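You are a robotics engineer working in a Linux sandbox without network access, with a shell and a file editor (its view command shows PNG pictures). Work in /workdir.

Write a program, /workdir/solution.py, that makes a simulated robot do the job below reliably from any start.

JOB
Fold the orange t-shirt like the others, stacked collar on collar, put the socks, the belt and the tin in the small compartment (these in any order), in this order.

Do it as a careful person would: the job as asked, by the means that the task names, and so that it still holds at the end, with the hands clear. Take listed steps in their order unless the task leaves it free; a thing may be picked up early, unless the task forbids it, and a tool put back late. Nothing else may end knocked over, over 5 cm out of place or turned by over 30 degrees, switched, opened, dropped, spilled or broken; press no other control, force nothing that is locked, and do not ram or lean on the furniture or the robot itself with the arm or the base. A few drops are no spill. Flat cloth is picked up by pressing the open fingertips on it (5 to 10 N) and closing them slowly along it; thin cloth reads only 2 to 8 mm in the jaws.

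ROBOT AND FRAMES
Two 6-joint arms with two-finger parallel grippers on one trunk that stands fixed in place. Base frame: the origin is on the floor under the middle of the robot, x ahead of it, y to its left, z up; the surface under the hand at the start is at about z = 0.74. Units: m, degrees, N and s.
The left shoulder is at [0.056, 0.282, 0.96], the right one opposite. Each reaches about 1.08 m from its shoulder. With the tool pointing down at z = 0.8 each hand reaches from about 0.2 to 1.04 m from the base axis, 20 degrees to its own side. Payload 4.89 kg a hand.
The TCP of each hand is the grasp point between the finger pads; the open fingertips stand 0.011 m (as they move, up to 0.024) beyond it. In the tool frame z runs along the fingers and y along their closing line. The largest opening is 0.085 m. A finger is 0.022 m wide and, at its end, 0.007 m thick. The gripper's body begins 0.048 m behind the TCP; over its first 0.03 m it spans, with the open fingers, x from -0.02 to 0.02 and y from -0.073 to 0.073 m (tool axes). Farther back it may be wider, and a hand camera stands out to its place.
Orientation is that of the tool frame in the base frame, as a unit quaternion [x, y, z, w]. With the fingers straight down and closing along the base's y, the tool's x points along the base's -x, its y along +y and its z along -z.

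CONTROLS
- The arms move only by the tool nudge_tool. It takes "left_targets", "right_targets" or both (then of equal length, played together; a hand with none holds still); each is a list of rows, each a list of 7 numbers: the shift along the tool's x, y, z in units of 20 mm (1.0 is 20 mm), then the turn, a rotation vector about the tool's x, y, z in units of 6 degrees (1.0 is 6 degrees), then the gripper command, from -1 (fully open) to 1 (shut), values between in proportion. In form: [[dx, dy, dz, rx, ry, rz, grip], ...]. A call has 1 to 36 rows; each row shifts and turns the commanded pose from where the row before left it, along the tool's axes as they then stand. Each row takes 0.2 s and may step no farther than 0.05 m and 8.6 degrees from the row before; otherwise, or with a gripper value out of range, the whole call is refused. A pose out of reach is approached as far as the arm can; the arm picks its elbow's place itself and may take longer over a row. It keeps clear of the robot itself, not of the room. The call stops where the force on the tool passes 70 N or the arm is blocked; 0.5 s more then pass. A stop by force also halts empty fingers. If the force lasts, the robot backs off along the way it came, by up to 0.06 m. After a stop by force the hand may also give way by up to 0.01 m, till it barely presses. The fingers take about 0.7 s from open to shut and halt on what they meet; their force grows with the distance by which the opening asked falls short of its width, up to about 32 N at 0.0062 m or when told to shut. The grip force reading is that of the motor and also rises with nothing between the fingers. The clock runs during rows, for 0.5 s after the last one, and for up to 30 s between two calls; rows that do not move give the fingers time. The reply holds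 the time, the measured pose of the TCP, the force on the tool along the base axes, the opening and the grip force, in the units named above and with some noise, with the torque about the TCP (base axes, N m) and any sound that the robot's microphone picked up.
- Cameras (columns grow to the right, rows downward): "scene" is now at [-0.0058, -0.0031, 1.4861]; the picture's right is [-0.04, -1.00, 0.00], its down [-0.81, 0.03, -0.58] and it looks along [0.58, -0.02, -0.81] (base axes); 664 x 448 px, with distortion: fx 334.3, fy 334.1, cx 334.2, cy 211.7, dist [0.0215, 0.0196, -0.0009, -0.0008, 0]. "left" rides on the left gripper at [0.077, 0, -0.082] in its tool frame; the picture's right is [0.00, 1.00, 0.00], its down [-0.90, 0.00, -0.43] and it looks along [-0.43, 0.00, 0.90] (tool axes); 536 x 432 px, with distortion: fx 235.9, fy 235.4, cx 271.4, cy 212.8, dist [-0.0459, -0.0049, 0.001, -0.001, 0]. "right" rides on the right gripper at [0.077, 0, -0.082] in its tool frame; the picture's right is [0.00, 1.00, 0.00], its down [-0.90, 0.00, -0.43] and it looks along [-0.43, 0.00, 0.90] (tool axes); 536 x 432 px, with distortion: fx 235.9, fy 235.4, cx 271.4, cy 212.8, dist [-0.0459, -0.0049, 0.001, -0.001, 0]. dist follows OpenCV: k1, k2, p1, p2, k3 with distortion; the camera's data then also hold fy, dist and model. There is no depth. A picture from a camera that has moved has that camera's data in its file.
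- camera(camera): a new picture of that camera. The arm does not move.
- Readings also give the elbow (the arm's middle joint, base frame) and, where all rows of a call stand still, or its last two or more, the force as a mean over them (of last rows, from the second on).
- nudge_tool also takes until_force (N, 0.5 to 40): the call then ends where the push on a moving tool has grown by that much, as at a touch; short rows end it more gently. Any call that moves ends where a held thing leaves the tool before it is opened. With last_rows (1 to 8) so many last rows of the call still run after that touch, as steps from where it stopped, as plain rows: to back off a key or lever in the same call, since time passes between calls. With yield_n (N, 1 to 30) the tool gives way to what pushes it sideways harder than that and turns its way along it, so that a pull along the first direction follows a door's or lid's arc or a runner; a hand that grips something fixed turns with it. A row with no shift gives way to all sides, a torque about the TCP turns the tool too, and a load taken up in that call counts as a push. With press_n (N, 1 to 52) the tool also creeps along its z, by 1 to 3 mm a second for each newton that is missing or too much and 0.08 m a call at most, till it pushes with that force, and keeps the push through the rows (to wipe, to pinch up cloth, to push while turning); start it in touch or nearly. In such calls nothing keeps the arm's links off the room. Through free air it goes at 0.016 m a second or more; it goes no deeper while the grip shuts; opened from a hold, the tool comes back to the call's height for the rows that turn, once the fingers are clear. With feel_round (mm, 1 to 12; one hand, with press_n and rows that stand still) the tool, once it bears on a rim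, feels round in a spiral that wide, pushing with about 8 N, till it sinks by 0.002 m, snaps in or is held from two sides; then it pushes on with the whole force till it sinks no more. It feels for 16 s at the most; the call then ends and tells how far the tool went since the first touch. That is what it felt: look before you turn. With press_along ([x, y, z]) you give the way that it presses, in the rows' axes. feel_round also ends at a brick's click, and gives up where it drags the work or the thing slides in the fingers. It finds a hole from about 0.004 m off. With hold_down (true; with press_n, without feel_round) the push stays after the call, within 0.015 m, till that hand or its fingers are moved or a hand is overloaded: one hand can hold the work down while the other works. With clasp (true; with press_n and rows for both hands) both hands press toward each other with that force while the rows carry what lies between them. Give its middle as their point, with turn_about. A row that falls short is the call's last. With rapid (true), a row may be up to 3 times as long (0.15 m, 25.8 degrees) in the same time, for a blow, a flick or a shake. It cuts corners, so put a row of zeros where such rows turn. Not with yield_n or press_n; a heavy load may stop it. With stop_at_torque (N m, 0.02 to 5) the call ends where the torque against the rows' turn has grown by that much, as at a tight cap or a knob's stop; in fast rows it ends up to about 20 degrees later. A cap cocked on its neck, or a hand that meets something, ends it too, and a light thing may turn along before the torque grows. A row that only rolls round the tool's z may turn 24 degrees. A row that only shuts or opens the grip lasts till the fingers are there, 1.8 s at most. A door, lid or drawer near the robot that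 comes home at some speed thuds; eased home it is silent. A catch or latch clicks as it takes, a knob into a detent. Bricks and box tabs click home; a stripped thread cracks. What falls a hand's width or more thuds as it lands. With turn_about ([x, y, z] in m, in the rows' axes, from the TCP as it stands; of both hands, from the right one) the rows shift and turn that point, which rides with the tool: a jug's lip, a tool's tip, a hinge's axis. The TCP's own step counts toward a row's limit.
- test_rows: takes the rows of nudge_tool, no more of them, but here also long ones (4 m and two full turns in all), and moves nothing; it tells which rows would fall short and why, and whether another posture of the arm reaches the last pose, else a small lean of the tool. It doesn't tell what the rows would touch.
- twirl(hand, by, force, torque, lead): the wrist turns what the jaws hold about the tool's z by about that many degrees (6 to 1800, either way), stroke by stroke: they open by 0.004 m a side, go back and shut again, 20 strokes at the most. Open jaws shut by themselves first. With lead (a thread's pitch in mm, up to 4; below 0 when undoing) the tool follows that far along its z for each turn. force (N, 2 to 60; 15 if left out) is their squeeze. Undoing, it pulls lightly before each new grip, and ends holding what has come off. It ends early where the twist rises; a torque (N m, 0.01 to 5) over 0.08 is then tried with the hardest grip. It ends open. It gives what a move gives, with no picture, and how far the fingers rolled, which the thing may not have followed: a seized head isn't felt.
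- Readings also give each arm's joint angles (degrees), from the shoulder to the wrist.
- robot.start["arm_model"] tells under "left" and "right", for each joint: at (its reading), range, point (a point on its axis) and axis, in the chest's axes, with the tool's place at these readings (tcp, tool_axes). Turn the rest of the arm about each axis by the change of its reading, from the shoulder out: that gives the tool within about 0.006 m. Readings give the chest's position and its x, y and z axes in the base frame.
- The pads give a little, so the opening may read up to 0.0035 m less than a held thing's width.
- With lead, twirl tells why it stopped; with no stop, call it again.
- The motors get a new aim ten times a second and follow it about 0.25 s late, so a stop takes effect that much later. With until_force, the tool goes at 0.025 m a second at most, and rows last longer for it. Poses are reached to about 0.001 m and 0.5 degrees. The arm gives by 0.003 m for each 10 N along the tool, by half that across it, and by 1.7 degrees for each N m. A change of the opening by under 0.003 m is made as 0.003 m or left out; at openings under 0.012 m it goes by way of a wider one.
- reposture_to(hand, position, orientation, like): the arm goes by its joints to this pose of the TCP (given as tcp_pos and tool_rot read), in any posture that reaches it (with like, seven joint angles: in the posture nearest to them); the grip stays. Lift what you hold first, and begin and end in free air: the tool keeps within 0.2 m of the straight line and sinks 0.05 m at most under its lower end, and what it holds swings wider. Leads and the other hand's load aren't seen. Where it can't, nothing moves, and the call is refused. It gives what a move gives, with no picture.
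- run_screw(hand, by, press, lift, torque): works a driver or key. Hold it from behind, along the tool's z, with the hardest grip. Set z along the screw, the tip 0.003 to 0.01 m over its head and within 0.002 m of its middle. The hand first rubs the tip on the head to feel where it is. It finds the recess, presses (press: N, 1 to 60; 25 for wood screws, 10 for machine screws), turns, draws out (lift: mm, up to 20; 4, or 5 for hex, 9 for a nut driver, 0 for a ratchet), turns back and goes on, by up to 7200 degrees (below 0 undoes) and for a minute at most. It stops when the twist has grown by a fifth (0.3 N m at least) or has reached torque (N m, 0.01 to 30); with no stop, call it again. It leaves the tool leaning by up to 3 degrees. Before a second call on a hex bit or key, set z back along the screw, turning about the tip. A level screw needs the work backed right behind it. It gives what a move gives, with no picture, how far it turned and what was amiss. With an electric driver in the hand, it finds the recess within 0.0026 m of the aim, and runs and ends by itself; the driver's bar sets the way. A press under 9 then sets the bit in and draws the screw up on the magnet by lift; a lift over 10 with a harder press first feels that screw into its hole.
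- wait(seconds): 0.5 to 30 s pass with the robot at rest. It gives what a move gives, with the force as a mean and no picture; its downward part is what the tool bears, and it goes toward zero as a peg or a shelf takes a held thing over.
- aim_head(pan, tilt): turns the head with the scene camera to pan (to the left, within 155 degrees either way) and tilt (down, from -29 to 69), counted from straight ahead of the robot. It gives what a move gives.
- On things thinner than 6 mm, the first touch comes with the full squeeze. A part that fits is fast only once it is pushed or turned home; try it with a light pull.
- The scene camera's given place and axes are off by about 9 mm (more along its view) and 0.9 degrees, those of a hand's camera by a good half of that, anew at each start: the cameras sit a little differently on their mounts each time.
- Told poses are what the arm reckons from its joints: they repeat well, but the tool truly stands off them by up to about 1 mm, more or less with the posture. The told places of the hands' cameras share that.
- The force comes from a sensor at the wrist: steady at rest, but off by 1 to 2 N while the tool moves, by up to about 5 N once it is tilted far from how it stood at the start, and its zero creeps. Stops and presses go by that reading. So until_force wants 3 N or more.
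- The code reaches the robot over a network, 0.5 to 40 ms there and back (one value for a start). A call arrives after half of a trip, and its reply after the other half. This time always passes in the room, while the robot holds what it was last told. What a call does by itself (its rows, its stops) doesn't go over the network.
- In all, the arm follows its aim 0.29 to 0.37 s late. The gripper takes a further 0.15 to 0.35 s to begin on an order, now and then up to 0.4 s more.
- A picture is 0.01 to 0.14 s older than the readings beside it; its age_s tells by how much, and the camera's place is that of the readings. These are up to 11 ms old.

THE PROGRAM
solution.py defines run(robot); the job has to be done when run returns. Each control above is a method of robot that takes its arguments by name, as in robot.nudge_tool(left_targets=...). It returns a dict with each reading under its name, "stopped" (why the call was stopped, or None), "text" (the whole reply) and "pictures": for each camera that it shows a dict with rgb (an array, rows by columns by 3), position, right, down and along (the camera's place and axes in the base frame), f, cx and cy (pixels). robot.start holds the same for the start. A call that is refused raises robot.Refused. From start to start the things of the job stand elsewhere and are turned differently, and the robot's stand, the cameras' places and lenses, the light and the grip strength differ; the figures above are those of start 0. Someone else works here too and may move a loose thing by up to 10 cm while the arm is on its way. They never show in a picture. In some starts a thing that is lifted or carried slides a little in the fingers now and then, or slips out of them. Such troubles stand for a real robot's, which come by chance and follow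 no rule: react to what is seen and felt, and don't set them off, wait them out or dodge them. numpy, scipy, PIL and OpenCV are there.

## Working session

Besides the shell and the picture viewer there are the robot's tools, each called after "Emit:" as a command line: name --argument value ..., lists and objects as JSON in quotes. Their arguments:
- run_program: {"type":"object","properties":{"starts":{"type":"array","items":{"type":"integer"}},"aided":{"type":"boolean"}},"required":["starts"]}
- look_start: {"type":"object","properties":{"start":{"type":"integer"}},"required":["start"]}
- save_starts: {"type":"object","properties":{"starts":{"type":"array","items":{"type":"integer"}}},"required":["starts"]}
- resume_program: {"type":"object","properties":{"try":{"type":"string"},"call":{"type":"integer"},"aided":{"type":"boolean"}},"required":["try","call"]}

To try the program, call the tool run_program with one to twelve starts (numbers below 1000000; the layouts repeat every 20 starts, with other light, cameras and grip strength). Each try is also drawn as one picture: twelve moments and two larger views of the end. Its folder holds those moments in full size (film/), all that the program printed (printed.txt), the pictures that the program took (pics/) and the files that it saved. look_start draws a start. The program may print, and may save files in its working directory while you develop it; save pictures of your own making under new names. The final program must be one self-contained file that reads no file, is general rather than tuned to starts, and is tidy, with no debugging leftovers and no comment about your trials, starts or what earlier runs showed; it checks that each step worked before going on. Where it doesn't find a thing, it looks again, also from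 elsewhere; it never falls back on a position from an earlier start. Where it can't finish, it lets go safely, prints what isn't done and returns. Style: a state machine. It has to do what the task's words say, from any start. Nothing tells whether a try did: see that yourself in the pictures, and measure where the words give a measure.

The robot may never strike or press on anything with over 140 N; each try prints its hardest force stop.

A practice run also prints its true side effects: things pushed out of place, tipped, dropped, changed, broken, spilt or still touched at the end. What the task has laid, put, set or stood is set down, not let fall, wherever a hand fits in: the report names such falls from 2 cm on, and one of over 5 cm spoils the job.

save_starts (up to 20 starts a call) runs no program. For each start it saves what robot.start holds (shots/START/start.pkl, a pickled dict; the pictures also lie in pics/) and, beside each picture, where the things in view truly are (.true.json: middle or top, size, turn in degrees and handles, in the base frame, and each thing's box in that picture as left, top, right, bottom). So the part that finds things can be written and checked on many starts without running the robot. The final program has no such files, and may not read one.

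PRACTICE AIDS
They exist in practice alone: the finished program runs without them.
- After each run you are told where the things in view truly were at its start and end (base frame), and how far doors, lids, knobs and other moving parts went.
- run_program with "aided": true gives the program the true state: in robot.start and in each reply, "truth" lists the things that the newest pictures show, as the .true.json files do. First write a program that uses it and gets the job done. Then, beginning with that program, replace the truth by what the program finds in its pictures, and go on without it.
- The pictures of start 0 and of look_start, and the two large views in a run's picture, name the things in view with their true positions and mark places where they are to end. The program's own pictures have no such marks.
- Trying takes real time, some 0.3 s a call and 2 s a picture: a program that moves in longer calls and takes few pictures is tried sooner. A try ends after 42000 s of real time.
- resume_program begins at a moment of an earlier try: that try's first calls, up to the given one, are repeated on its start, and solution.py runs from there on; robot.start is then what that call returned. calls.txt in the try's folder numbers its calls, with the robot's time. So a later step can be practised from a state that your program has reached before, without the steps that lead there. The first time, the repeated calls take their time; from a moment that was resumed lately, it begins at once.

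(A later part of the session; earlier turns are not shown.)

```bash
cd /workdir/dev; cat job.py; cat v3.py
```

```text
# ---------------------------------------------------------------- the job

class State(Enum):
    SURVEY = auto()         # find the box, the pile, the shirt and the free part of the table
    INSPECT = auto()        # see how the shirt lies
    OPEN = auto()           # lift it by two ends and lay it out
    SPREAD = auto()         # lift it by the hem and lay it flat
    FOLD_SIDE = auto()      # fold a side and its sleeve under
    CHECK_SIDE = auto()
    STACK = auto()          # fold the strip in half onto the pile
    CHECK_STACK = auto()
    CHECK_ITEMS = auto()    # see what the small compartment holds
    FETCH = auto()          # put the next item in
    DONE = auto()
    STUCK = auto()


# For each state: how often it may be entered, and where to go on after trouble in it.
RULES = {
    State.SURVEY: (3, State.SURVEY),
    State.INSPECT: (14, State.INSPECT),
    State.OPEN: (4, State.INSPECT),
    State.SPREAD: (6, State.INSPECT),
    State.FOLD_SIDE: (8, State.CHECK_SIDE),
    State.CHECK_SIDE: (14, State.CHECK_SIDE),
    State.STACK: (4, State.CHECK_SIDE),
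    State.CHECK_STACK: (6, State.CHECK_STACK),
    State.CHECK_ITEMS: (16, State.CHECK_ITEMS),
    State.FETCH: (12, State.CHECK_ITEMS),
}


class Job:
    def __init__(self, robot):
        self.body = Body(robot)
        self.visits = Counter()
        self.pile = self.box = self.room = self.shirt = self.spine = None
        self.whereabouts = None     # where to look for the shirt
        self.sun_offset = 0.0       # how far the print's sun lies to the left of the shirt's middle
        self.items, self.boxed = {}, {}
        self.shirt_fault = "the shirt is not folded and stacked"

    def run(self):
        state, last = State.SURVEY, "it took too many tries"
        while state in RULES:
            tries, fallback = RULES[state]
            self.visits[state] += 1
            if self.visits[state] > tries:
                print(f"Giving up at {state.name}: {last}.")
                state = State.STUCK
                continue
            try:
                state = getattr(self, state.name.lower())()
            except Trouble as trouble:
                state, last = fallback, str(trouble)
                self.let_go()
        self.finish()

    def finish(self):
        try:
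            self.body.travel(PARKED)
        except Trouble:
            self.let_go()
        faults = [self.shirt_fault] if self.shirt_fault else []
        faults += [f"not in the small compartment: the {name}" for name in ITEMS if name not in self.boxed]
        print("Not done: " + "; ".join(faults) + "." if faults else "Done.")

    def let_go(self):
        """Lowers what the hands still hold, opens them and lifts them clear."""
        body = self.body
        for hand in HANDS:
            try:
                if body.holds(hand):
                    body.follow([{hand: ARMS[hand].leaning(moved(body.at(hand), TABLE + 0.008 - body.at(hand)[2]))}], until_force=4)
            except Trouble:
                pass
        for hand in HANDS:
            try:
                if body.at(hand)[2] < body.CRUISE - 0.06:
                    gap = np.clip(body.width(hand) + 0.012 * body.holds(hand), 0.03, FULL)
                    body.follow(withdrawal(body.stance([hand]), {hand: np.zeros(2)}, gap))
            except Trouble:
                pass

    # -- looking

    def on_table(self, xy):
        return (self.room.grid.read(self.room.edge, xy) > -0.02) & ~self.box.covers(xy)

    def sweep(self, shift):
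        """Views of the whole table."""
        views = []
        for x, y, z, yaw in ((0.42, 0.2, 1.1, 0), (0.55, 0.12, 1.08, -90), (0.55, 0.26, 1.08, 90), (0.62, 0.25, 1.0, 0)):
            views += self.body.look({h: pose((x + shift, SIDE[h] * (y + shift)), z, SIDE[h] * yaw) for h in HANDS})
        return views

    def look_down(self, xy, z, yaw=0.0):
        """A view of the left hand's camera from straight above a place."""
        return self.body.look({"left": pose(xy + unit(yaw) * 0.077, z, yaw), "right": PARKED["right"]}, ["left"])

    def observe(self):
        """Finds the shirt on the table, from more sides if it isn't wholly in sight or lies in a heap."""
        views, centre = [], self.whereabouts
        for ahead, apart, yaw in ((0.0, 0.1, -90), (-0.04, 0.12, 0), (0.08, 0.24, -90), (0.2, 0.12, 0)):
            middle = np.clip(centre + [ahead, 0], [0.36, -0.3], [0.75, 0.3])
            views += self.body.look({h: pose(middle + [0, SIDE[h] * apart], 1.06, SIDE[h] * yaw) for h in HANDS})
            shirt = Shirt(views, centre, self.on_table)
            if shirt.found and not shirt.cut and (shirt.area > 0.05 or len(views) > 4):
                break
            centre = shirt.centre if shirt.found else centre
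        if not shirt.found:
            views += self.sweep(0.05)
            centre = Shirt.find(views, self.on_table)
            if centre is None or not (shirt := Shirt(views, centre, self.on_table)).found:
                raise Trouble("the shirt is not to be seen")
        self.shirt, self.whereabouts = shirt, shirt.centre
        return shirt

    def find_box(self):
        """Looks at the box again. Returns the views."""
        views = []
        for back, z, yaw in ((0.0, 1.0, 0), (0.1, 1.1, -90), (-0.05, 1.1, 0)):
            views += self.look_down(self.box.slot(0) - [back, 0], z, yaw)
            if self.box.track(views):
                return views
        raise Trouble("the box is not to be seen")

    def find_items(self, views, centre, reach):
        """The items that views show round a place, away from the shirts."""
        grid = Grid(centre, reach, 0.002)
        allowed = (self.on_table(grid.xy) | self.box.covers(grid.xy) & (self.box.local(grid.xy)[..., 0] > -self.box.depth))
        if self.shirt:
            allowed &= ~self.shirt.covers(grid.xy)
        found = {name: Item.find(name, views, grid, allowed) for name in ITEMS}
        return {name: item for name, item in found.items() if item}

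    def take(self, grips, thick=0.002, least=0.0027):
        """Pinches the shirt with both hands, if it still lies there, and makes sure of the hold."""
        if margin(stepped([grips, grips]), self.room) < -0.01:
            raise Trouble("the hands cannot get at the shirt")
        views = self.body.look(lifted(grips, 0.1))
        if min(self.shirt.still_at(view, q[:2]) for view, q in zip(views, grips.values())) < 0.25:
            raise Trouble("the shirt has been moved")
        if min(self.body.pinch(grips, thick)) < least:
            raise Trouble("a pinch did not hold the cloth")

    # -- the states; each returns the next

    def survey(self):
        views = self.sweep(0.05 * (self.visits[State.SURVEY] - 1))
        balance(views)
        place = Pile.find(views)
        if place is None:
            raise Trouble("the pile of shirts is not to be seen")
        views += self.look_down(place - [0.02, 0], 1.05)
        calibrate(views)
        self.pile, self.room = Pile(views, place), Room(views)
        self.box = Box(views, self.pile)
        if self.box.contrast < Box.FAINT:
            raise Trouble("the box is not to be seen")
        self.whereabouts = Shirt.find(views, self.on_table)
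        if self.whereabouts is None or not (shirt := Shirt(views, self.whereabouts, self.on_table)).found:
            raise Trouble("the shirt is not to be seen")
        self.shirt = shirt
        self.room.furnish(shirt, self.box)
        self.body.room = self.room
        self.items = self.find_items(views, self.box.far, (0.4, 0.45))
        return self.assess()

    def inspect(self):
        self.observe()
        return self.assess()

    def assess(self):
        """What the shirt needs next, as it lies unfolded."""
        shirt = self.shirt
        corners = shirt.hem() if shirt.area > 0.05 else None
        if corners is None:
            return State.OPEN
        if shirt.sun is None:
            return State.SPREAD
        tail = corners.mean(0)
        neck = shirt.neck(heading(shirt.sun - tail))
        yaw = heading(neck - tail)
        back, self.sun_offset = (shirt.sun - neck) @ turned(yaw)
        self.spine = Spine(shirt, neck + unit(yaw) * back, yaw)
        short = max(WIDTH - norm(corners[1] - corners[0]), LENGTH - norm(neck - tail), CHEST + back)
        askew = abs(nearest(heading(corners[1] - corners[0]) + 90 - yaw, 0))
        leeway = 1 + 0.5 * max(0, self.visits[State.SPREAD] - 1)
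        return State.FOLD_SIDE if short < 0.018 * leeway and askew < 7 * leeway and -40 < yaw < 55 else State.SPREAD

    def open(self):
        body = self.body
        choices = [end_grips(ends, self.shirt.centre) for ends in self.shirt.ends()]
        choices = [grips for grips in choices if margin(stepped([grips, grips]), self.room) > 0.005]
        if not choices:
            raise Trouble("the shirt shows no ends to take it by")
        grips = choices[max(0, self.visits[State.OPEN] - 2) % len(choices)]
        plans = [plan_sleeve_lay(self.room, backward) for backward in (False, True)]
        self.take(grips, 0.004, 0.002)
        raised = reachable(lifted(grips, 0.05, 0.0))
        shown = pair(np.clip(self.shirt.centre, [0.42, -0.15], [0.55, 0.15]), 0, SLEEVE_SPAN - 0.01, TABLE + 0.35)
        body.carry([raised] + swing(raised, shown))
        backward = shows_print(body.view("scene"), *(body.at(hand)[:3] for hand in HANDS)) < 0.002
        self.whereabouts, lay = plans[int(backward)]
        body.carry(swing(shown, lay[0]) + lay[:1])
        body.set_down(lay[1:])
        return State.INSPECT

    def spread(self):
        body, corners = self.body, self.shirt.hem()
        up = heading(corners[1] - corners[0]) + 90
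        swapped = abs(nearest(up, 0)) > 112
        grips, twists = hem_grips(corners, swapped, 0.004 * ((self.visits[State.SPREAD] - 1) % 3))
        centre, lay = plan_hem_lay(self.room, swapped == (self.shirt.sun is not None), twists)
        self.take(grips, least=0.0027 if self.visits[State.SPREAD] < 4 else 0.0015)
        middle, facing, span = bearings(grips)
        high = pair(middle + unit(up) * 0.2, facing, span, TABLE + 0.4, twists, unit(up) * 15)
        self.whereabouts = centre
        body.carry([reachable(lifted(grips, 0.04, 0.0)), high] + swing(high, lay[0]) + lay[:1] * 2)
        body.set_down(lay[1:])
        return State.INSPECT

    def unfolded(self):
        """The sides that still stick out."""
        return [side for side in (1, -1) if self.spine.extents[side].max() > max(FOLD_LINE) + 0.025]

    def fold_side(self):
        body, sides = self.body, self.unfolded()
        shoulder, hem = self.spine.fold_ends(sides[0])
        (grips, up, down), _ = best_side_fold(self.room, shoulder, hem, sides[0], FOLD_DRAG[2 - len(sides)])
        self.take(grips, least=0.0027 if self.visits[State.FOLD_SIDE] < 5 else 0.0015)
        body.carry(up, 0.035)
        body.set_down(down, 0.035)
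        return State.CHECK_SIDE

    def check_side(self):
        shirt, yaw = self.observe(), self.spine.yaw
        if shirt.sun is None:
            return self.assess()
        self.spine = spine = Spine(shirt, shirt.sun - self.sun_offset * unit(yaw + 90), yaw)
        sides = self.unfolded()
        if spine.length < LENGTH - 0.05 or len(sides) == 2:
            return self.assess()
        if sides:
            tail = spine.place(spine.bottom, sides[0] * (FOLD_LINE[1] - spine.edge(-sides[0], spine.bottom)))
            self.spine = Spine.through(shirt, tail, spine.origin)
            return State.FOLD_SIDE if self.unfolded() else State.STACK
        self.spine = Spine.through(shirt, spine.middle(spine.bottom), spine.middle(0.0))
        return State.STACK

    def stack(self):
        body, spine, pile = self.body, self.spine, self.pile
        self.find_box()
        upper = pile.length + UPPER
        along = spine.top - upper
        grips = half_grips(self.room, spine.middle(along), spine.yaw, spine.edge(1, along) + spine.edge(-1, along))
        lay = half_lay(pile, bearings(grips)[2], upper)
        raised = reachable(lifted(grips, lay[0]["left"][2] - TABLE, 0.0))
        self.take(grips, 0.005, 0.0035)
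        body.carry([raised] + swing(raised, lay[0]) + lay[:1] * 2, 0.04)
        body.set_down(lay[1:], 0.03)
        self.shirt = None
        return State.CHECK_STACK

    def check_stack(self):
        pile = self.pile
        views = [view for side in (1, -1)
                 for view in self.look_down(pile.centre + side * 0.12 * unit(pile.yaw + 90), 1.05, pile.yaw - 90 * side)]
        packet = Shirt(views, pile.centre, lambda xy: self.box.covers(xy, 0.06), pile.top + 0.01, 0.25)
        if not packet.found:
            return State.INSPECT
        outline_ = (packet.ring - pile.centre) @ turned(pile.yaw)
        size = np.array([pile.length, pile.width])
        self.misfit = np.array([outline_.min(0) + size / 2, outline_.max(0) - size / 2, np.ptp(outline_, axis=0) - size])
        self.shirt_fault = None if np.abs(self.misfit).max() < 0.025 else "the shirt does not lie square on the pile"
        return State.CHECK_ITEMS

    def check_items(self):
        seen = self.find_items(self.find_box(), self.box.slot(0), (0.2, 0.25))
        self.items.update(seen)
        self.boxed = {name: item for name, item in seen.items() if self.box.holds(item.centre)}
        return State.DONE if len(self.boxed) == len(ITEMS) else State.FETCH

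    def fetch(self):
        body, box = self.body, self.box
        name = next(name for name in ITEMS if name not in self.boxed)
        seen = {}
        if name in self.items:
            place = self.items[name].centre
            seen = self.find_items(self.look_down(place, 0.96), place, (0.2, 0.2))
        if name not in seen:
            self.items.pop(name, None)
            self.items.update(self.find_items(self.sweep(0.02 * (self.visits[State.FETCH] % 4)), (0.62, 0.1), (0.45, 0.7)))
            raise Trouble(f"the {name} was not where it had been")
        self.items.update(seen)
        item = seen.pop(name)
        grip = item_grip(item, seen.values(), box)
        again = self.find_items(body.look({"left": moved(grip, 0.09)}), item.centre, (0.12, 0.12)).get(name)
        if not again or norm(again.centre - item.centre) > 0.012:
            raise Trouble(f"the {name} has been moved")
        body.follow([{"left": moved(grip, rise)} for rise in (0.05, 0.032)])
        if not body.follow([{"left": grip}], until_force=5):
            raise Trouble(f"the fingers met something beside the {name}")
        body.follow([{"left": moved(grip, gap=0.0)}])
        held = body.width("left")
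        if held < 0.015:
            body.follow([{"left": grip}])
            raise Trouble(f"the fingers missed the {name}")
        up = moved(grip, CARRY, gap=0.0)
        u, v = box.local(item.centre)
        beside = ARMS["left"].leaning(moved(up, shift=unit(box.yaw) * max(0.0, -box.depth / 2 - u)))
        slot = grip_at("left", box.free_slot(self.boxed.values()), box.yaw, 0.0, grip[2])
        way = [{"left": q} for q in (up, beside, moved(slot, CARRY))]
        body.follow(way, 0.04)
        body.follow([{"left": moved(slot, -0.004)}], until_force=4)
        if body.at("left")[2] > slot[2] + 0.02:
            body.follow(way[::-1], 0.04)
            raise Trouble(f"the {name} met the rim")
        body.follow(withdrawal(body.stance(["left"]), {"left": np.zeros(2)}, held + 0.012))
        return State.CHECK_ITEMS


def run(robot):
    Job(robot).run()
"""v3.py run state starts... : plan views of the pictures taken in the given state (first occurrence(s))"""
from lib import *
import re
m=module('arm','eye','things','cloth')
def parse(run,s):
    L=open(f'/workdir/runs/{run}_start{s}/log.txt').read().splitlines(); S=[]
    for l in L:
        if l.startswith('== STATE'): S.append(dict(name=l.split()[-1],pics=[],lines=[],truth=None))
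        elif S:
            S[-1]['lines'].append(l); k=re.match(r'\[\s*(\d+)\] camera (\w+)',l)
            if k: S[-1]['pics'].append((int(k[1]),k[2]))
            if 'TRUTH orange' in l: S[-1]['truth']=eval(l.split('t-shirt ')[1])
    return S
def setup(run,s):
    V,c=views(m,run,s); S=parse(run,s)
    files=sorted(glob.glob(f'/workdir/runs/{run}_start{s}/pics/*.png')); files=[f for f in files if not os.path.basename(f).startswith('000')]
    k=0
    for st in S:
        st['views']=[]
        for n,cam in st['pics']:
            f=files[k]; k+=1; assert f.endswith(cam+'.png'),(f,cam); v=m.View(pic(f),c.get(cam) or m.Camera()); v.file=f; st['views'].append(v)
    W=S[0]['views']; m.balance(W[:8]); m.calibrate(W[:9])
    return S
if __name__=='__main__':
    run,state,half=sys.argv[1],sys.argv[2],float(sys.argv[3]); ims=[]
    for s in sys.argv[4:]:
        S=setup(run,s); T=truth(int(s)); last=None
        for i,st in enumerate(S):
            last=st['truth'] or last
            if st['name'] in state.split(','):
                if st['name']=='check_stack':
                    p=T['folded t-shirt']; g=m.Grid(p['centre'],(half,half),half/150,m.nearest(p['yaw']+90,0,180)); im,_=m.mosaic(st['views'][:2],g,0.80)
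                    im=np.uint8(np.clip(im,0,255)); a=np.int32(g.middle-np.array([0.1145,0.0945])/g.cell); b=np.int32(g.middle+np.array([0.1145,0.0945])/g.cell); cv2.rectangle(im,tuple(a[::-1].tolist()),tuple(b[::-1].tolist()),(0,0,255),1)
                else:
                    g=m.Grid(last['centre'],(half,half),half/130); im,_=m.mosaic(st['views'][:2],g,0.743)
                ims.append(label(up(im),f"{s}:{i}{st['name'][:8]}"))
    sheet(ims,4 if 'stack' in state else 5,'/tmp/a.png')
```

```bash
cd /workdir/dev; sed -i "s/if st\['name'\] in state.split(','):/if st['name'] in state.split(',') and st['views']:/" v3.py; python3 v3.py 010 check_stack 0.17 80 82 85 87 89 90 91 92 93 94 98; cat arm.py cloth.py; cat var.py dev.py
```

```text
from collections import Counter
from enum import Enum, auto

import cv2
import numpy as np
from scipy import ndimage
from scipy.optimize import least_squares
from scipy.spatial.transform import Rotation

HANDS = ("left", "right")
SIDE = {"left": 1.0, "right": -1.0}
UP = np.array([0.0, 0.0, 1.0])
TABLE = 0.74
TIP = 0.0235            # fingertips beyond the TCP, nearly shut
FULL = 0.085            # largest opening
HAND_BALLS = 10         # how many of an arm's spheres, the last ones, cover its hand


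# ---------------------------------------------------------------- geometry

def unit(deg):
    return np.array([np.cos(np.radians(deg)), np.sin(np.radians(deg))])


def heading(v):
    return float(np.degrees(np.arctan2(v[1], v[0])))


def nearest(angle, to, period=360.0):
    return (angle - to + period / 2) % period - period / 2 + to


def turned(deg):
    """Columns: the heading and its left normal."""
    return np.array([unit(deg), unit(deg + 90)]).T


def norm(v):
    return np.linalg.norm(v, axis=-1)


def pose(xy, z, yaw, lean=(0.0, 0.0), gap=0.0):
    """A hand's pose: fingertip place, yaw, lean (degrees, the way the fingers point), opening.

    At yaw 0 the jaws close along y and the camera is on the robot's side."""
    return np.array([xy[0], xy[1], z, yaw, lean[0], lean[1], gap], float)


def moved(q, rise=0.0, shift=(0.0, 0.0), gap=None):
    return np.r_[q[:2] + shift, q[2] + rise, q[3:6], q[6] if gap is None else gap]


def frames(poses):
    """TCP places and tool axes of an array of poses."""
    q = np.atleast_2d(poses)
    lean = Rotation.from_rotvec(np.c_[q[:, 5], -q[:, 4], np.zeros(len(q))], degrees=True)
    axes = (lean * Rotation.from_rotvec(q[:, 3:4] * UP, degrees=True)).as_matrix() * [-1.0, 1.0, -1.0]
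    return q[:, :3] - TIP * axes[:, :, 2], axes


class Arm:
    """Closed-form model of one arm, elbow up."""
    UPPER, FORE, OFFSET, WRIST, TOOL = 0.425, 0.392, 0.134, 0.1, 0.242

    def __init__(self, hand):
        self.side = SIDE[hand]
        self.base = np.array([0.06, 0.42 * self.side, 0.96])

    def chain(self, poses):
        tcp, axes = frames(poses)
        centre = tcp - self.TOOL * axes[:, :, 2]
        out = centre - self.base
        radius = np.maximum(norm(out[:, :2]), self.OFFSET + 1e-3)
        bearing = np.arctan2(out[:, 1], out[:, 0]) + self.side * np.arcsin(self.OFFSET / radius)
        ahead = np.c_[np.cos(bearing), np.sin(bearing), np.zeros(len(tcp))]
        across = np.cross(UP, ahead)
        link = np.cross(axes[:, :, 2], across)
        link /= np.maximum(norm(link), 1e-6)[:, None]
        wrist = centre - self.WRIST * link
        far, high = ((wrist - self.base) * ahead).sum(1), wrist[:, 2] - self.base[2]
        span = np.hypot(far, high)
        bend = np.arccos(np.clip((span ** 2 + self.UPPER ** 2 - self.FORE ** 2) / (2 * span * self.UPPER), -1, 1))
        rise = np.arctan2(high, far) + bend
        elbow = self.base + self.UPPER * (np.cos(rise)[:, None] * ahead + np.sin(rise)[:, None] * UP)
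        return dict(tcp=tcp, axes=axes, centre=centre, wrist=wrist, elbow=elbow, span=span, far=far,
                    inward=-self.side * across, bearing=np.degrees(bearing))

    def slack(self, poses):
        """How far (m) each pose lies inside the arm's reach, folded or stretched."""
        c = self.chain(poses)
        roll = np.abs(np.atleast_2d(poses)[:, 3] - c["bearing"])
        return np.minimum.reduce([0.805 - c["span"], c["span"] - 0.175, c["far"] - 0.03, (168 - roll) / 300])

    def balls(self, poses):
        """Spheres that cover the arm and the hand: centres (poses, spheres, 3) and radii."""
        c = self.chain(poses)
        outer = c["wrist"] - 0.127 * c["inward"]
        upper = 0.138 * c["inward"]
        links = [(self.base + upper, c["elbow"] + upper, 0.06, 6), (c["elbow"], outer, 0.05, 8),
                 (outer, c["wrist"] + 0.02 * c["inward"], 0.052, 3), (c["wrist"], c["centre"], 0.05, 3)]
        points = [a + (b - a) * t for a, b, _, n in links for t in np.linspace(0, 1, n)]
        radii = [r for _, _, r, n in links for _ in range(n)]
        wide = 0.03 + 0.22 * np.atleast_2d(poses)[:, 6]
        for x, y, z, r in ((0, 0, -0.26, 0.048), (0, 0, -0.2, 0.045), (0, 0, -0.15, 0.043), (0, 0, -0.1, 0.042),
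                           (0, 1, -0.06, 0.028), (0, -1, -0.06, 0.028), (0, 0.6, 0, 0.016), (0, -0.6, 0, 0.016),
                           (0.085, 0, -0.092, 0.028), (-0.043, 0, -0.12, 0.022)):
            ax = c["axes"]
            points.append(c["tcp"] + x * ax[:, :, 0] + (y * wide)[:, None] * ax[:, :, 1] + z * ax[:, :, 2])
            radii.append(r)
        return np.stack(points, 1), np.array(radii)

    def unwound(self, q):
        """The same pose with its yaw inside the wrist's range."""
        q = np.array(q, float)
        q[3] = nearest(q[3], self.chain(q)["bearing"][0])
        return q

    def leaning(self, q, axis=None, want=0.008):
        """The pose, leant as little as brings it within reach (only along axis, if given)."""
        if self.slack(q)[0] >= want:
            return q
        ways = [axis, -axis] if axis is not None else [unit(a) for a in range(0, 360, 15)]
        tries = np.array([q + pose((0, 0), 0, 0, w * a) for a in range(3, 58, 3) for w in ways])
        tries = tries[norm(tries[:, 4:6]) <= 62]
        slack = self.slack(tries)
        return tries[np.argmax(slack >= want) if slack.max() >= want else np.argmax(slack)]


ARMS = {hand: Arm(hand) for hand in HANDS}


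def clearance(left, right):
    """Gap (m) between the two arms for each pair of poses."""
    (a, ra), (b, rb) = ARMS["left"].balls(left), ARMS["right"].balls(right)
    return (norm(a[:, :, None] - b[:, None]) - ra[:, None] - rb).min((1, 2))


def stepped(path, step=0.045, turn=7.5):
    """Cuts a path, a list of stances {hand: pose}, into rows for each hand; its first stance is left out."""
    rows = {hand: [] for hand in path[0]}
    for before, after in zip(path, path[1:]):
        moves = np.abs([after[hand] - before[hand] for hand in rows])
        tilt = norm(moves[:, 4:6])
        spin = np.hypot(moves[:, 3], tilt) + 0.3 * np.minimum(moves[:, 3], tilt)
        count = int(np.ceil(max(norm(moves[:, :3]).max() / step, spin.max() / turn, 0.5)))
        for hand in rows:
            rows[hand] += list(np.linspace(before[hand], after[hand], count + 1)[1:])
    return {hand: np.array(r) for hand, r in rows.items()}


def margin(rows, room=None):
    """Least room (m) to the limits of reach, between the arms and to the things, over rows for both hands."""
    gaps = [ARMS[hand].slack(rows[hand]).min() + 0.01 for hand in HANDS]
    if room:
        gaps += [room.room_for_hand(hand, rows[hand]) + 0.005 for hand in HANDS]
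    return min(clearance(rows["left"], rows["right"]).min(), *gaps)


# ---------------------------------------------------------------- the shirt

class Shirt:
    """The orange shirt as it lies: its outline, and the sun of its print where that shows."""

    def __init__(self, views, centre, allowed, z=TABLE + 0.003, reach=0.42):
        self.grid = grid = Grid(centre, (reach, reach), 0.002)
        plans = [v.plan(grid, z) for v in views]
        self.image, seen = mosaic(views, grid, z)
        seen &= allowed(grid.xy)
        core = largest(opened(is_orange(self.image) & seen, 2))
        self.found = core.sum() * grid.cell ** 2 > 0.008
        if not self.found:
            return
        shares = []
        for image, valid in plans:
            red, blue = tint(image, 0.6)
            level = np.median((red - blue)[core & valid]) if (core & valid).sum() > 300 else np.nan
            shares.append(np.where(valid & (level > 0.5), (red - blue) / level, np.nan))
        known = ~np.isnan(shares).all(0)
        whole = np.all([ndimage.binary_fill_holes(closed(np.isnan(s) | (s > 0.38), 1) & seen) for s in shares], 0)
        self.mask = ndimage.binary_fill_holes(largest(opened(whole & known, 2)))
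        self.cut = (grown(self.mask, 2) & ~np.any([valid for _, valid in plans], 0)).any()
        self.area = self.mask.sum() * grid.cell ** 2
        self.centre = grid.xy[self.mask].mean(0)
        ring = outline(grid, self.mask)
        walk = np.r_[0, np.cumsum(norm(np.diff(ring, axis=0)))]
        ring = np.stack([np.interp(np.arange(0, walk[-1], 0.002), walk, c) for c in ring.T], 1)
        self.ring = ndimage.gaussian_filter1d(ring, 1.0, axis=0, mode="wrap")
        sun = grid.xy[largest(opened(is_yellow(self.image) & closed(self.mask, 15), 1))]
        self.sun = sun.mean(0) if len(sun) * grid.cell ** 2 > 0.0004 else None

    @staticmethod
    def find(views, allowed):
        """Roughly where the shirt is, or None."""
        grid = Grid((0.62, 0.05), (0.45, 0.75), 0.005)
        image, seen = mosaic(views, grid, TABLE + 0.01)
        cloth = largest(opened(is_orange(image) & seen & allowed(grid.xy), 1))
        return grid.xy[cloth].mean(0) if cloth.sum() * grid.cell ** 2 > 0.008 else None

    def covers(self, xy):
        return self.grid.read(np.float32(self.mask), xy) > 0.5

    def still_at(self, view, xy):
        """The share of the cloth round a place that a new view shows where it was."""
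        grid = Grid(xy, (0.05, 0.05), 0.004)
        image, valid = view.plan(grid, TABLE + 0.003)
        now, before = is_orange(image) & valid, self.covers(grid.xy) & valid
        return (now & before).sum() / max((now | before).sum(), 1)

    def corners(self, span=12, least=40):
        """Indices of the outline's convex corners, and the turn (degrees) at each point of it."""
        ahead, behind = np.roll(self.ring, -span, 0) - self.ring, self.ring - np.roll(self.ring, span, 0)
        turn = np.degrees(np.arctan2(behind[:, 0] * ahead[:, 1] - behind[:, 1] * ahead[:, 0], (ahead * behind).sum(1)))
        return np.flatnonzero((turn == ndimage.maximum_filter1d(turn, span + 1, mode="wrap")) & (turn > least)), turn

    def stretch(self, start, stop):
        return self.ring[np.arange(start, stop) % len(self.ring)]

    def hem(self):
        """The hem's two corners, the left one first as seen from the hem toward the collar, or None."""
        picks, turn = self.corners()
        best, least = None, 1.0
        for i in picks:
            for j in picks:
                a, b = self.ring[i], self.ring[j]
                width = norm(b - a)
                if not 0.24 < width < 0.345:
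                    continue
                axes = turned(heading(b - a))
                edge = (self.stretch(i, i + (j - i) % len(self.ring)) - a) @ axes
                first, second = (self.stretch(i - 70, i) - a) @ axes, (self.stretch(j, j + 70) - b) @ axes
                cost = np.abs(edge[:, 1]).mean() / 0.04 + abs(width - 0.305) / 0.2
                cost += (np.abs(first[:, 0]).mean() + np.abs(second[:, 0]).mean()) / 0.08
                if self.sun is not None:
                    across, up = (self.sun - (a + b) / 2) @ axes
                    cost += abs(across) / 0.2 + max(0.0, 0.22 - up) / 0.06
                if cost < least:
                    best, least = (i, j), cost
        return None if best is None else np.array([self.tip(k) for k in best])

    def tip(self, k):
        """A corner as the meeting of the edges beside it."""
        sides = self.stretch(k - 28, k - 5), self.stretch(k + 6, k + 29)
        normals = np.array([np.linalg.eigh(np.cov(s.T))[1][:, 0] for s in sides])
        if abs(np.linalg.det(normals)) < 0.6:
            return self.ring[k]
        point = np.linalg.solve(normals, [n @ s.mean(0) for n, s in zip(normals, sides)])
        return point if norm(point - self.ring[k]) < 0.012 else self.ring[k]

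    def ends(self):
        """Pairs of corners, the sharpest and farthest apart first; each corner with the way it points."""
        picks, turn = self.corners(10, 35)
        ways = {k: self.ring[k] - (self.stretch(k - 14, k - 13)[0] + self.stretch(k + 14, k + 15)[0]) / 2 for k in picks}
        pairs = sorted(((i, j) for i in picks for j in picks if i < j),
                       key=lambda p: -norm(self.ring[p[0]] - self.ring[p[1]]) - 0.0004 * np.minimum(turn[[*p]], 75).sum())
        return [[(self.ring[k], ways[k] / norm(ways[k])) for k in pair] for pair in pairs]

    def reach(self, start, way):
        """How far the cloth extends from a point within it."""
        steps = np.arange(0, 0.5, 0.001)
        inside = self.grid.read(ndimage.gaussian_filter(np.float32(self.mask), 1.0), start + steps[:, None] * way)
        return crossing(steps, inside, 0.5) or 0.0

    def extents(self, origin, yaw, side, stations):
        """How far the cloth extends to one side of a line, at stations along it."""
        return np.array([self.reach(origin + u * unit(yaw), side * unit(yaw + 90)) for u in stations])

    def neck(self, yaw):
        """The middle of the top edge, found by the symmetry of the collar and the shoulders."""
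        sun, axes = self.sun, turned(yaw)
        u, v = ((self.ring - sun) @ axes).T
        lanes = np.arange(-0.11, 0.1101, 0.002)
        top = np.array([u[np.abs(v - lane) < 0.002].max(initial=0.0) for lane in lanes])
        offsets = np.arange(-0.07, 0.0701, 0.002)
        costs = []
        for shift in np.arange(-0.03, 0.0301, 0.001):
            odd = np.interp(shift + offsets, lanes, top) - np.interp(shift - offsets, lanes, top)
            slope = odd @ offsets / (offsets @ offsets)
            costs.append((np.mean((odd - slope * offsets) ** 2) + (0.1 * shift) ** 2, shift))
        shift = min(costs)[1]
        return sun + axes @ [top[np.abs(lanes - shift) < 0.012].mean(), shift]


def straight(stations, values):
    """A line through values that pays no heed to a few strays: its coefficients, slope first."""
    return least_squares(lambda c: np.polyval(c, stations) - values, [0.0, np.median(values)],
                         loss="soft_l1", f_scale=0.002).x


class Spine:
    """The middle line of the shirt, face up, and its sides' distances from it."""

    def __init__(self, shirt, origin, yaw):
        self.shirt, self.origin, self.yaw = shirt, origin, yaw
        self.top, self.bottom = shirt.reach(origin, unit(yaw)), -shirt.reach(origin, -unit(yaw))
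        self.length = self.top - self.bottom
        self.stations = np.linspace(self.bottom + 0.03, self.top - 0.035, 24)
        self.extents = {side: shirt.extents(origin, yaw, side, self.stations) for side in (1, -1)}
        self.edges = {side: straight(self.stations, self.extents[side]) for side in (1, -1)}

    @staticmethod
    def through(shirt, tail, origin):
        return Spine(shirt, origin, heading(origin - tail))

    def place(self, along, across=0.0):
        return self.origin + turned(self.yaw) @ [along, across]

    def edge(self, side, along):
        return np.polyval(self.edges[side], along)

    def middle(self, along):
        """The place halfway between the two sides."""
        return self.place(along, (self.edge(1, along) - self.edge(-1, along)) / 2)

    def bulge(self, side):
        """How far anything sticks out of a side's straight edge."""
        return (self.extents[side] - self.edge(side, self.stations)).max()

    def fold_ends(self, side):
        """Where to pinch for a side fold: at the shoulder, and at the hem."""
        shoulder, hem = self.place(self.top - 0.024, side * FOLD_LINE[0]), self.place(self.bottom, side * FOLD_LINE[1])
        middle, way = (shoulder + hem) / 2, (shoulder - hem) / norm(shoulder - hem)
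        ahead = min(norm(shoulder - middle), self.shirt.reach(middle, way) - 0.016)
        return middle + way * ahead, middle - way * (self.shirt.reach(middle, -way) - HEM_INSET[0])


def shows_print(view, left, right):
    """How much (m2) of the shirt that hangs between two points shows a colour other than its own."""
    across, drop = np.meshgrid(np.linspace(-0.05, 1.05, 140), np.linspace(-0.06, 0.24, 100))
    points = left + across[..., None] * (right - left)
    uv = view.pixels(points[..., :2], points[..., 2:] - drop[..., None])
    red, blue = tint(cv2.remap(view.rgb, uv[..., 0], uv[..., 1], cv2.INTER_LINEAR), 0.8)
    warmth = (red - blue) / max(np.percentile(red - blue, 75), 0.3)
    return ((warmth < 0.35) & ndimage.binary_fill_holes(closed(warmth > 0.55, 2))).mean() * 1.1 * norm(right - left) * 0.3
_V = {85: dict(HALF_INSET=0.024), 94: dict(HALF_GAP=0.055), 87: dict(FOLD_LINE=(0.082, 0.098)), 91: dict(HALF_GAP=0.03)}
G.update(_V.get(START, {})); say("variant", _V.get(START))


# ================================================================ dev only: logging and variants
import os, time, traceback
START = int(os.getcwd().split("start")[-1])
_LOG = open("log.txt", "a"); _T0 = time.time(); _N = [0]
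np.set_printoptions(precision=3, suppress=True, linewidth=250)
def say(*a): print(*a, file=_LOG, flush=True)
_call = Body.call
def _logged(s, control, **kw):
    r = _call(s, control, **kw); _N[0] += 1
    if control == "camera":
        say(f"[{_N[0]:3d}] camera {kw['camera']}")
        for t in r.get("truth") or []:
            if t["name"] in ("orange t-shirt", "socks", "belt", "tin", "gift box"):
                k = {a: b for a, b in t.items() if a in ("centre", "corners", "top_z", "own_corners", "lies_open", "neck", "yaw", "tilt")}
                if _last.get(t["name"]) != k: say("   TRUTH", t["name"], k)
                _last[t["name"]] = k
    else:
        n = len(kw.get("left_targets") or kw.get("right_targets") or [])
        st = s.stance()
        say(f"[{_N[0]:3d}] t={s.reading['time_s']:.1f} real={time.time()-_T0:.0f} n={n} {[k for k in kw if 'targets' not in k]} stop={r.get('stopped')} m={margin(stepped([st, st]), s.room):.3f}",
            *[f"| {h[0]} {st[h][:3]} {np.round(st[h][3:6])} F{np.round(s.force(h),1)} w={s.width(h)*1000:.1f}" for h in HANDS])
    return r
_last = {}
Body.call = _logged
def _wrap(owner, name, show):
    f = owner[name] if isinstance(owner, dict) else getattr(owner, name)
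    def g(*a, **k):
        t = time.process_time(); r = f(*a, **k)
        try: say(f"  > {name} ({time.process_time()-t:.1f}s):", show(r, *a))
        except Exception as e: say("  >", name, "?", repr(e))
        return r
    if isinstance(owner, dict): owner[name] = g
    else: setattr(owner, name, g)
def _state(name):
    f = getattr(Job, name)
    def g(s):
        say("== STATE", name)
        try: return f(s)
        except Trouble as e: say("!! TROUBLE", e); raise
        except Exception: say("!! CRASH", traceback.format_exc()); raise
    setattr(Job, name, g)
for _s in RULES: _state(_s.name.lower())
def _spine(p):
    return p and f"origin {p.origin} yaw {p.yaw:.1f} top {p.top:.3f} len {p.length:.3f} L {p.extents[1][::3]} R {p.extents[-1][::3]} max {p.extents[1].max():.3f} {p.extents[-1].max():.3f} bulge {p.bulge(1):.3f} {p.bulge(-1):.3f}"
def _assess(r, s):
    c = s.shirt.hem() if s.shirt.area > 0.05 else None
    return f"{r} area {s.shirt.area:.3f} cut {s.shirt.cut} sun {s.shirt.sun} off {s.sun_offset:.3f} hem {None if c is None else (c.ravel(), round(float(norm(c[1]-c[0])),3), round(heading(c[1]-c[0])+90))} {_spine(s.spine)}"
G = globals()
_wrap(Job, "assess", _assess)
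_wrap(Job, "check_side", lambda r, s: f"{r} {_spine(s.spine)}")
_wrap(Job, "check_stack", lambda r, s: f"{r} misfit(min,max,size) {getattr(s, 'misfit', np.zeros(1)).ravel()}")
_wrap(Job, "survey", lambda r, s: f"pile {s.pile.centre} {s.pile.yaw:.1f} {s.pile.length:.3f} {s.pile.width:.3f} {s.pile.top:.3f} box {s.box.far} {s.box.yaw:.1f} {s.box.width:.3f} {s.box.depth:.3f} {s.box.contrast:.2f}")
_wrap(Job, "find_items", lambda r, *a: {n: f"{i.centre} {i.length:.3f}x{i.width:.3f} {i.yaw:.0f}" for n, i in r.items()})
_wrap(Box, "track", lambda r, s, v: f"{r} {s.contrast:.2f} {s.far} {s.yaw:.1f}")
_wrap(Shirt, "still_at", lambda r, *a: round(r, 2))
_wrap(G, "shows_print", lambda r, *a: round(r, 4))
_wrap(G, "calibrate", lambda r, *a: round(r, 4))
_wrap(G, "best_place", lambda r, room, shape, yaws, cost: f"{r} room {room.room_for_cloth(r[0] + shape @ turned(r[1]).T):.3f} cost {cost(*r):.3f}")
```

View /tmp/a.png

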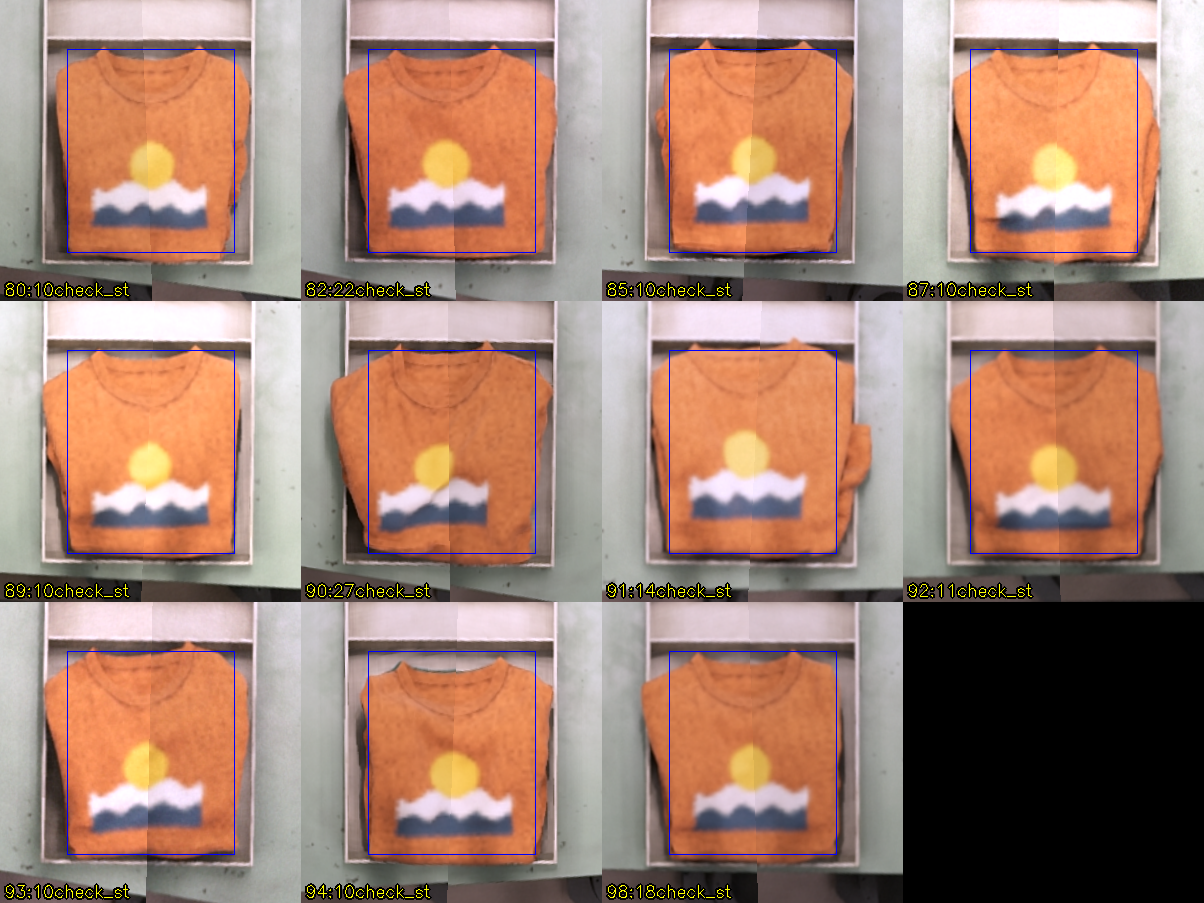

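```bash
cd /workdir/dev; python3 v3.py 010 check_side 0.27 80 85 87 89 93 94 92 98; for s in 80 85 87 89 93 94 92 98 91; do echo "-- $s"; grep -h "> check_side\|> assess" ../runs/010_start$s/log.txt | tail -3 | cut -c1-420; done
```

```text
-- 80
  > assess (0.2s): State.FOLD_SIDE area 0.137 cut False sun [ 0.535 -0.05 ] off 0.009 hem (array([ 0.246,  0.104,  0.245, -0.215]), 0.319, 0) origin [ 0.535 -0.059] yaw -0.8 top 0.125 len 0.413 L [0.16  0.161 0.164 0.165 0.163 0.186 0.211 0.194] R [0.165 0.163 0.16  0.157 0.157 0.159 0.181 0.196] max 0.212 0.196 bulge 0.029 0.025
  > check_side (0.5s): State.FOLD_SIDE origin [ 0.537 -0.047] yaw -2.9 top 0.126 len 0.425 L [0.085 0.093 0.096 0.096 0.096 0.096 0.097 0.099] R [0.165 0.167 0.164 0.161 0.158 0.158 0.18  0.194] max 0.100 0.194 bulge 0.002 0.027
  > check_side (0.6s): State.STACK origin [ 0.541 -0.042] yaw -2.3 top 0.122 len 0.426 L [0.092 0.093 0.093 0.091 0.089 0.089 0.089 0.088] R [0.099 0.095 0.091 0.089 0.087 0.087 0.089 0.095] max 0.094 0.099 bulge 0.002 0.008
-- 85
  > assess (0.1s): State.FOLD_SIDE area 0.133 cut False sun [ 0.672 -0.1  ] off 0.008 hem (array([ 0.385,  0.054,  0.386, -0.264]), 0.318, 0) origin [ 0.672 -0.108] yaw -0.8 top 0.121 len 0.406 L [0.158 0.159 0.161 0.162 0.162 0.185 0.2   0.188] R [0.164 0.161 0.159 0.158 0.156 0.155 0.166 0.171] max 0.201 0.174 bulge 0.022 0.007
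  > check_side (0.5s): State.FOLD_SIDE origin [ 0.674 -0.096] yaw -2.3 top 0.124 len 0.420 L [0.092 0.091 0.095 0.095 0.097 0.095 0.095 0.096] R [0.162 0.161 0.159 0.157 0.155 0.154 0.165 0.17 ] max 0.100 0.172 bulge 0.002 0.010
  > check_side (0.5s): State.STACK origin [ 0.676 -0.096] yaw -1.5 top 0.122 len 0.422 L [0.093 0.092 0.091 0.091 0.092 0.089 0.088 0.091] R [0.089 0.092 0.091 0.092 0.091 0.091 0.091 0.09 ] max 0.093 0.093 bulge 0.002 0.001
-- 87
  > assess (0.2s): State.FOLD_SIDE area 0.137 cut False sun [ 0.634 -0.138] off 0.003 hem (array([ 0.31 , -0.052,  0.387, -0.357]), 0.315, 14) origin [ 0.635 -0.141] yaw 12.4 top 0.127 len 0.415 L [0.157 0.159 0.16  0.161 0.162 0.178 0.199 0.183] R [0.166 0.166 0.164 0.162 0.16  0.162 0.182 0.192] max 0.199 0.192 bulge 0.023 0.017
  > check_side (0.4s): State.FOLD_SIDE origin [ 0.634 -0.132] yaw 10.2 top 0.127 len 0.425 L [0.094 0.097 0.097 0.096 0.095 0.094 0.094 0.093] R [0.164 0.167 0.165 0.162 0.158 0.156 0.176 0.185] max 0.097 0.185 bulge 0.001 0.018
  > check_side (0.5s): State.STACK origin [ 0.636 -0.131] yaw 10.5 top 0.122 len 0.423 L [0.101 0.098 0.095 0.093 0.093 0.09  0.089 0.087] R [0.101 0.097 0.096 0.094 0.092 0.089 0.089 0.088] max 0.101 0.101 bulge 0.001 0.002
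-- 89
  > assess (0.1s): State.FOLD_SIDE area 0.135 cut False sun [0.66  0.022] off 0.006 hem (array([ 0.346,  0.135,  0.399, -0.183]), 0.323, 9) origin [0.66  0.016] yaw 7.9 top 0.126 len 0.414 L [0.162 0.162 0.162 0.161 0.159 0.191 0.193 0.187] R [0.165 0.162 0.157 0.15  0.138 0.165 0.189 0.201] max 0.198 0.201 bulge 0.022 0.026
  > check_side (0.6s): State.FOLD_SIDE origin [0.661 0.023] yaw 5.4 top 0.126 len 0.428 L [0.093 0.093 0.095 0.096 0.098 0.097 0.099 0.102] R [0.162 0.166 0.163 0.158 0.151 0.154 0.178 0.194] max 0.103 0.194 bulge 0.001 0.026
  > check_side (0.5s): State.STACK origin [0.662 0.026] yaw 6.4 top 0.121 len 0.429 L [0.088 0.089 0.089 0.09  0.092 0.09  0.091 0.093] R [0.089 0.089 0.09  0.089 0.09  0.091 0.093 0.094] max 0.095 0.094 bulge 0.002 0.001
-- 93
  > assess (0.1s): State.FOLD_SIDE area 0.134 cut False sun [ 0.671 -0.03 ] off 0.006 hem (array([ 0.392,  0.132,  0.39 , -0.181]), 0.313, 0) origin [ 0.671 -0.036] yaw -2.4 top 0.122 len 0.404 L [0.16  0.165 0.167 0.167 0.166 0.184 0.205 0.182] R [0.159 0.159 0.16  0.158 0.156 0.199 0.197 0.172] max 0.205 0.209 bulge 0.028 0.041
  > check_side (0.5s): State.FOLD_SIDE origin [ 0.673 -0.027] yaw -4.0 top 0.124 len 0.421 L [0.092 0.093 0.094 0.095 0.095 0.094 0.095 0.096] R [0.154 0.158 0.156 0.155 0.154 0.197 0.205 0.173] max 0.099 0.212 bulge 0.002 0.045
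  > check_side (0.5s): State.STACK origin [ 0.676 -0.029] yaw -3.4 top 0.120 len 0.421 L [0.096 0.093 0.094 0.096 0.095 0.093 0.091 0.092] R [0.094 0.093 0.095 0.096 0.095 0.094 0.093 0.091] max 0.096 0.096 bulge 0.002 0.002
-- 94
  > assess (0.1s): State.FOLD_SIDE area 0.140 cut False sun [ 0.576 -0.022] off 0.005 hem (array([ 0.29 ,  0.132,  0.294, -0.184]), 0.316, 1) origin [ 0.576 -0.027] yaw -0.1 top 0.121 len 0.408 L [0.159 0.161 0.161 0.161 0.163 0.206 0.216 0.195] R [0.163 0.161 0.161 0.159 0.159 0.201 0.23  0.191] max 0.216 0.236 bulge 0.034 0.056
  > check_side (0.5s): State.FOLD_SIDE origin [ 0.578 -0.019] yaw -1.9 top 0.123 len 0.422 L [0.091 0.093 0.095 0.096 0.098 0.097 0.099 0.098] R [0.158 0.159 0.16  0.158 0.157 0.198 0.23  0.206] max 0.100 0.237 bulge 0.002 0.056
  > check_side (0.5s): State.STACK origin [ 0.579 -0.019] yaw -1.2 top 0.121 len 0.424 L [0.095 0.095 0.095 0.094 0.095 0.093 0.093 0.094] R [0.093 0.096 0.095 0.094 0.093 0.094 0.095 0.094] max 0.096 0.096 bulge 0.001 0.002
-- 92
  > assess (0.1s): State.FOLD_SIDE area 0.140 cut False sun [0.653 0.003] off 0.006 hem (array([ 0.388,  0.199,  0.356, -0.123]), 0.324, -6) origin [ 0.652 -0.003] yaw -8.3 top 0.123 len 0.407 L [0.163 0.165 0.166 0.166 0.165 0.187 0.214 0.19 ] R [0.163 0.162 0.162 0.161 0.159 0.201 0.223 0.213] max 0.214 0.224 bulge 0.033 0.038
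  > check_side (0.5s): State.FOLD_SIDE origin [0.655 0.011] yaw -9.5 top 0.124 len 0.426 L [0.088 0.092 0.095 0.094 0.095 0.094 0.095 0.095] R [0.158 0.16  0.159 0.159 0.158 0.2   0.228 0.21 ] max 0.096 0.234 bulge 0.001 0.052
  > check_side (0.5s): State.STACK origin [0.66  0.009] yaw -10.0 top 0.120 len 0.426 L [0.094 0.094 0.094 0.094 0.095 0.093 0.091 0.093] R [0.095 0.093 0.094 0.094 0.094 0.094 0.094 0.092] max 0.095 0.095 bulge 0.001 0.001
-- 98
  > assess (0.1s): State.FOLD_SIDE area 0.135 cut False sun [ 0.654 -0.05 ] off -0.001 hem (array([ 0.369,  0.116,  0.377, -0.2  ]), 0.317, 1) origin [ 0.654 -0.049] yaw -1.5 top 0.125 len 0.404 L [0.156 0.159 0.16  0.161 0.163 0.197 0.227 0.198] R [0.16  0.161 0.156 0.157 0.157 0.182 0.193 0.186] max 0.231 0.193 bulge 0.039 0.014
  > check_side (0.4s): State.FOLD_SIDE origin [ 0.656 -0.039] yaw -2.1 top 0.125 len 0.418 L [0.089 0.093 0.093 0.092 0.092 0.09  0.091 0.093] R [0.157 0.161 0.16  0.16  0.16  0.185 0.198 0.187] max 0.096 0.200 bulge 0.004 0.021
  > check_side (0.5s): State.STACK origin [ 0.657 -0.041] yaw -1.2 top 0.123 len 0.424 L [0.094 0.095 0.094 0.095 0.094 0.093 0.092 0.095] R [0.102 0.093 0.092 0.093 0.094 0.095 0.094 0.093] max 0.095 0.102 bulge 0.003 0.008
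-- 91
  > check_side (0.6s): State.FOLD_SIDE origin [ 0.748 -0.057] yaw -6.4 top 0.122 len 0.419 L [0.088 0.092 0.092 0.092 0.094 0.091 0.09  0.091] R [0.102 0.159 0.16  0.159 0.158 0.171 0.192 0.201] max 0.094 0.201 bulge 0.002 0.018
  > check_side (0.6s): State.STACK origin [ 0.748 -0.06 ] yaw -5.3 top 0.121 len 0.420 L [0.099 0.1   0.098 0.097 0.096 0.093 0.089 0.089] R [0.108 0.107 0.093 0.093 0.094 0.094 0.092 0.089] max 0.101 0.109 bulge 0.002 0.008
  > check_side (0.4s): State.STACK origin [ 0.735 -0.061] yaw -5.5 top 0.120 len 0.401 L [0.097 0.1   0.098 0.1   0.1   0.094 0.091 0.089] R [0.108 0.107 0.095 0.093 0.095 0.09  0.092 0.092] max 0.101 0.109 bulge 0.005 0.008
```

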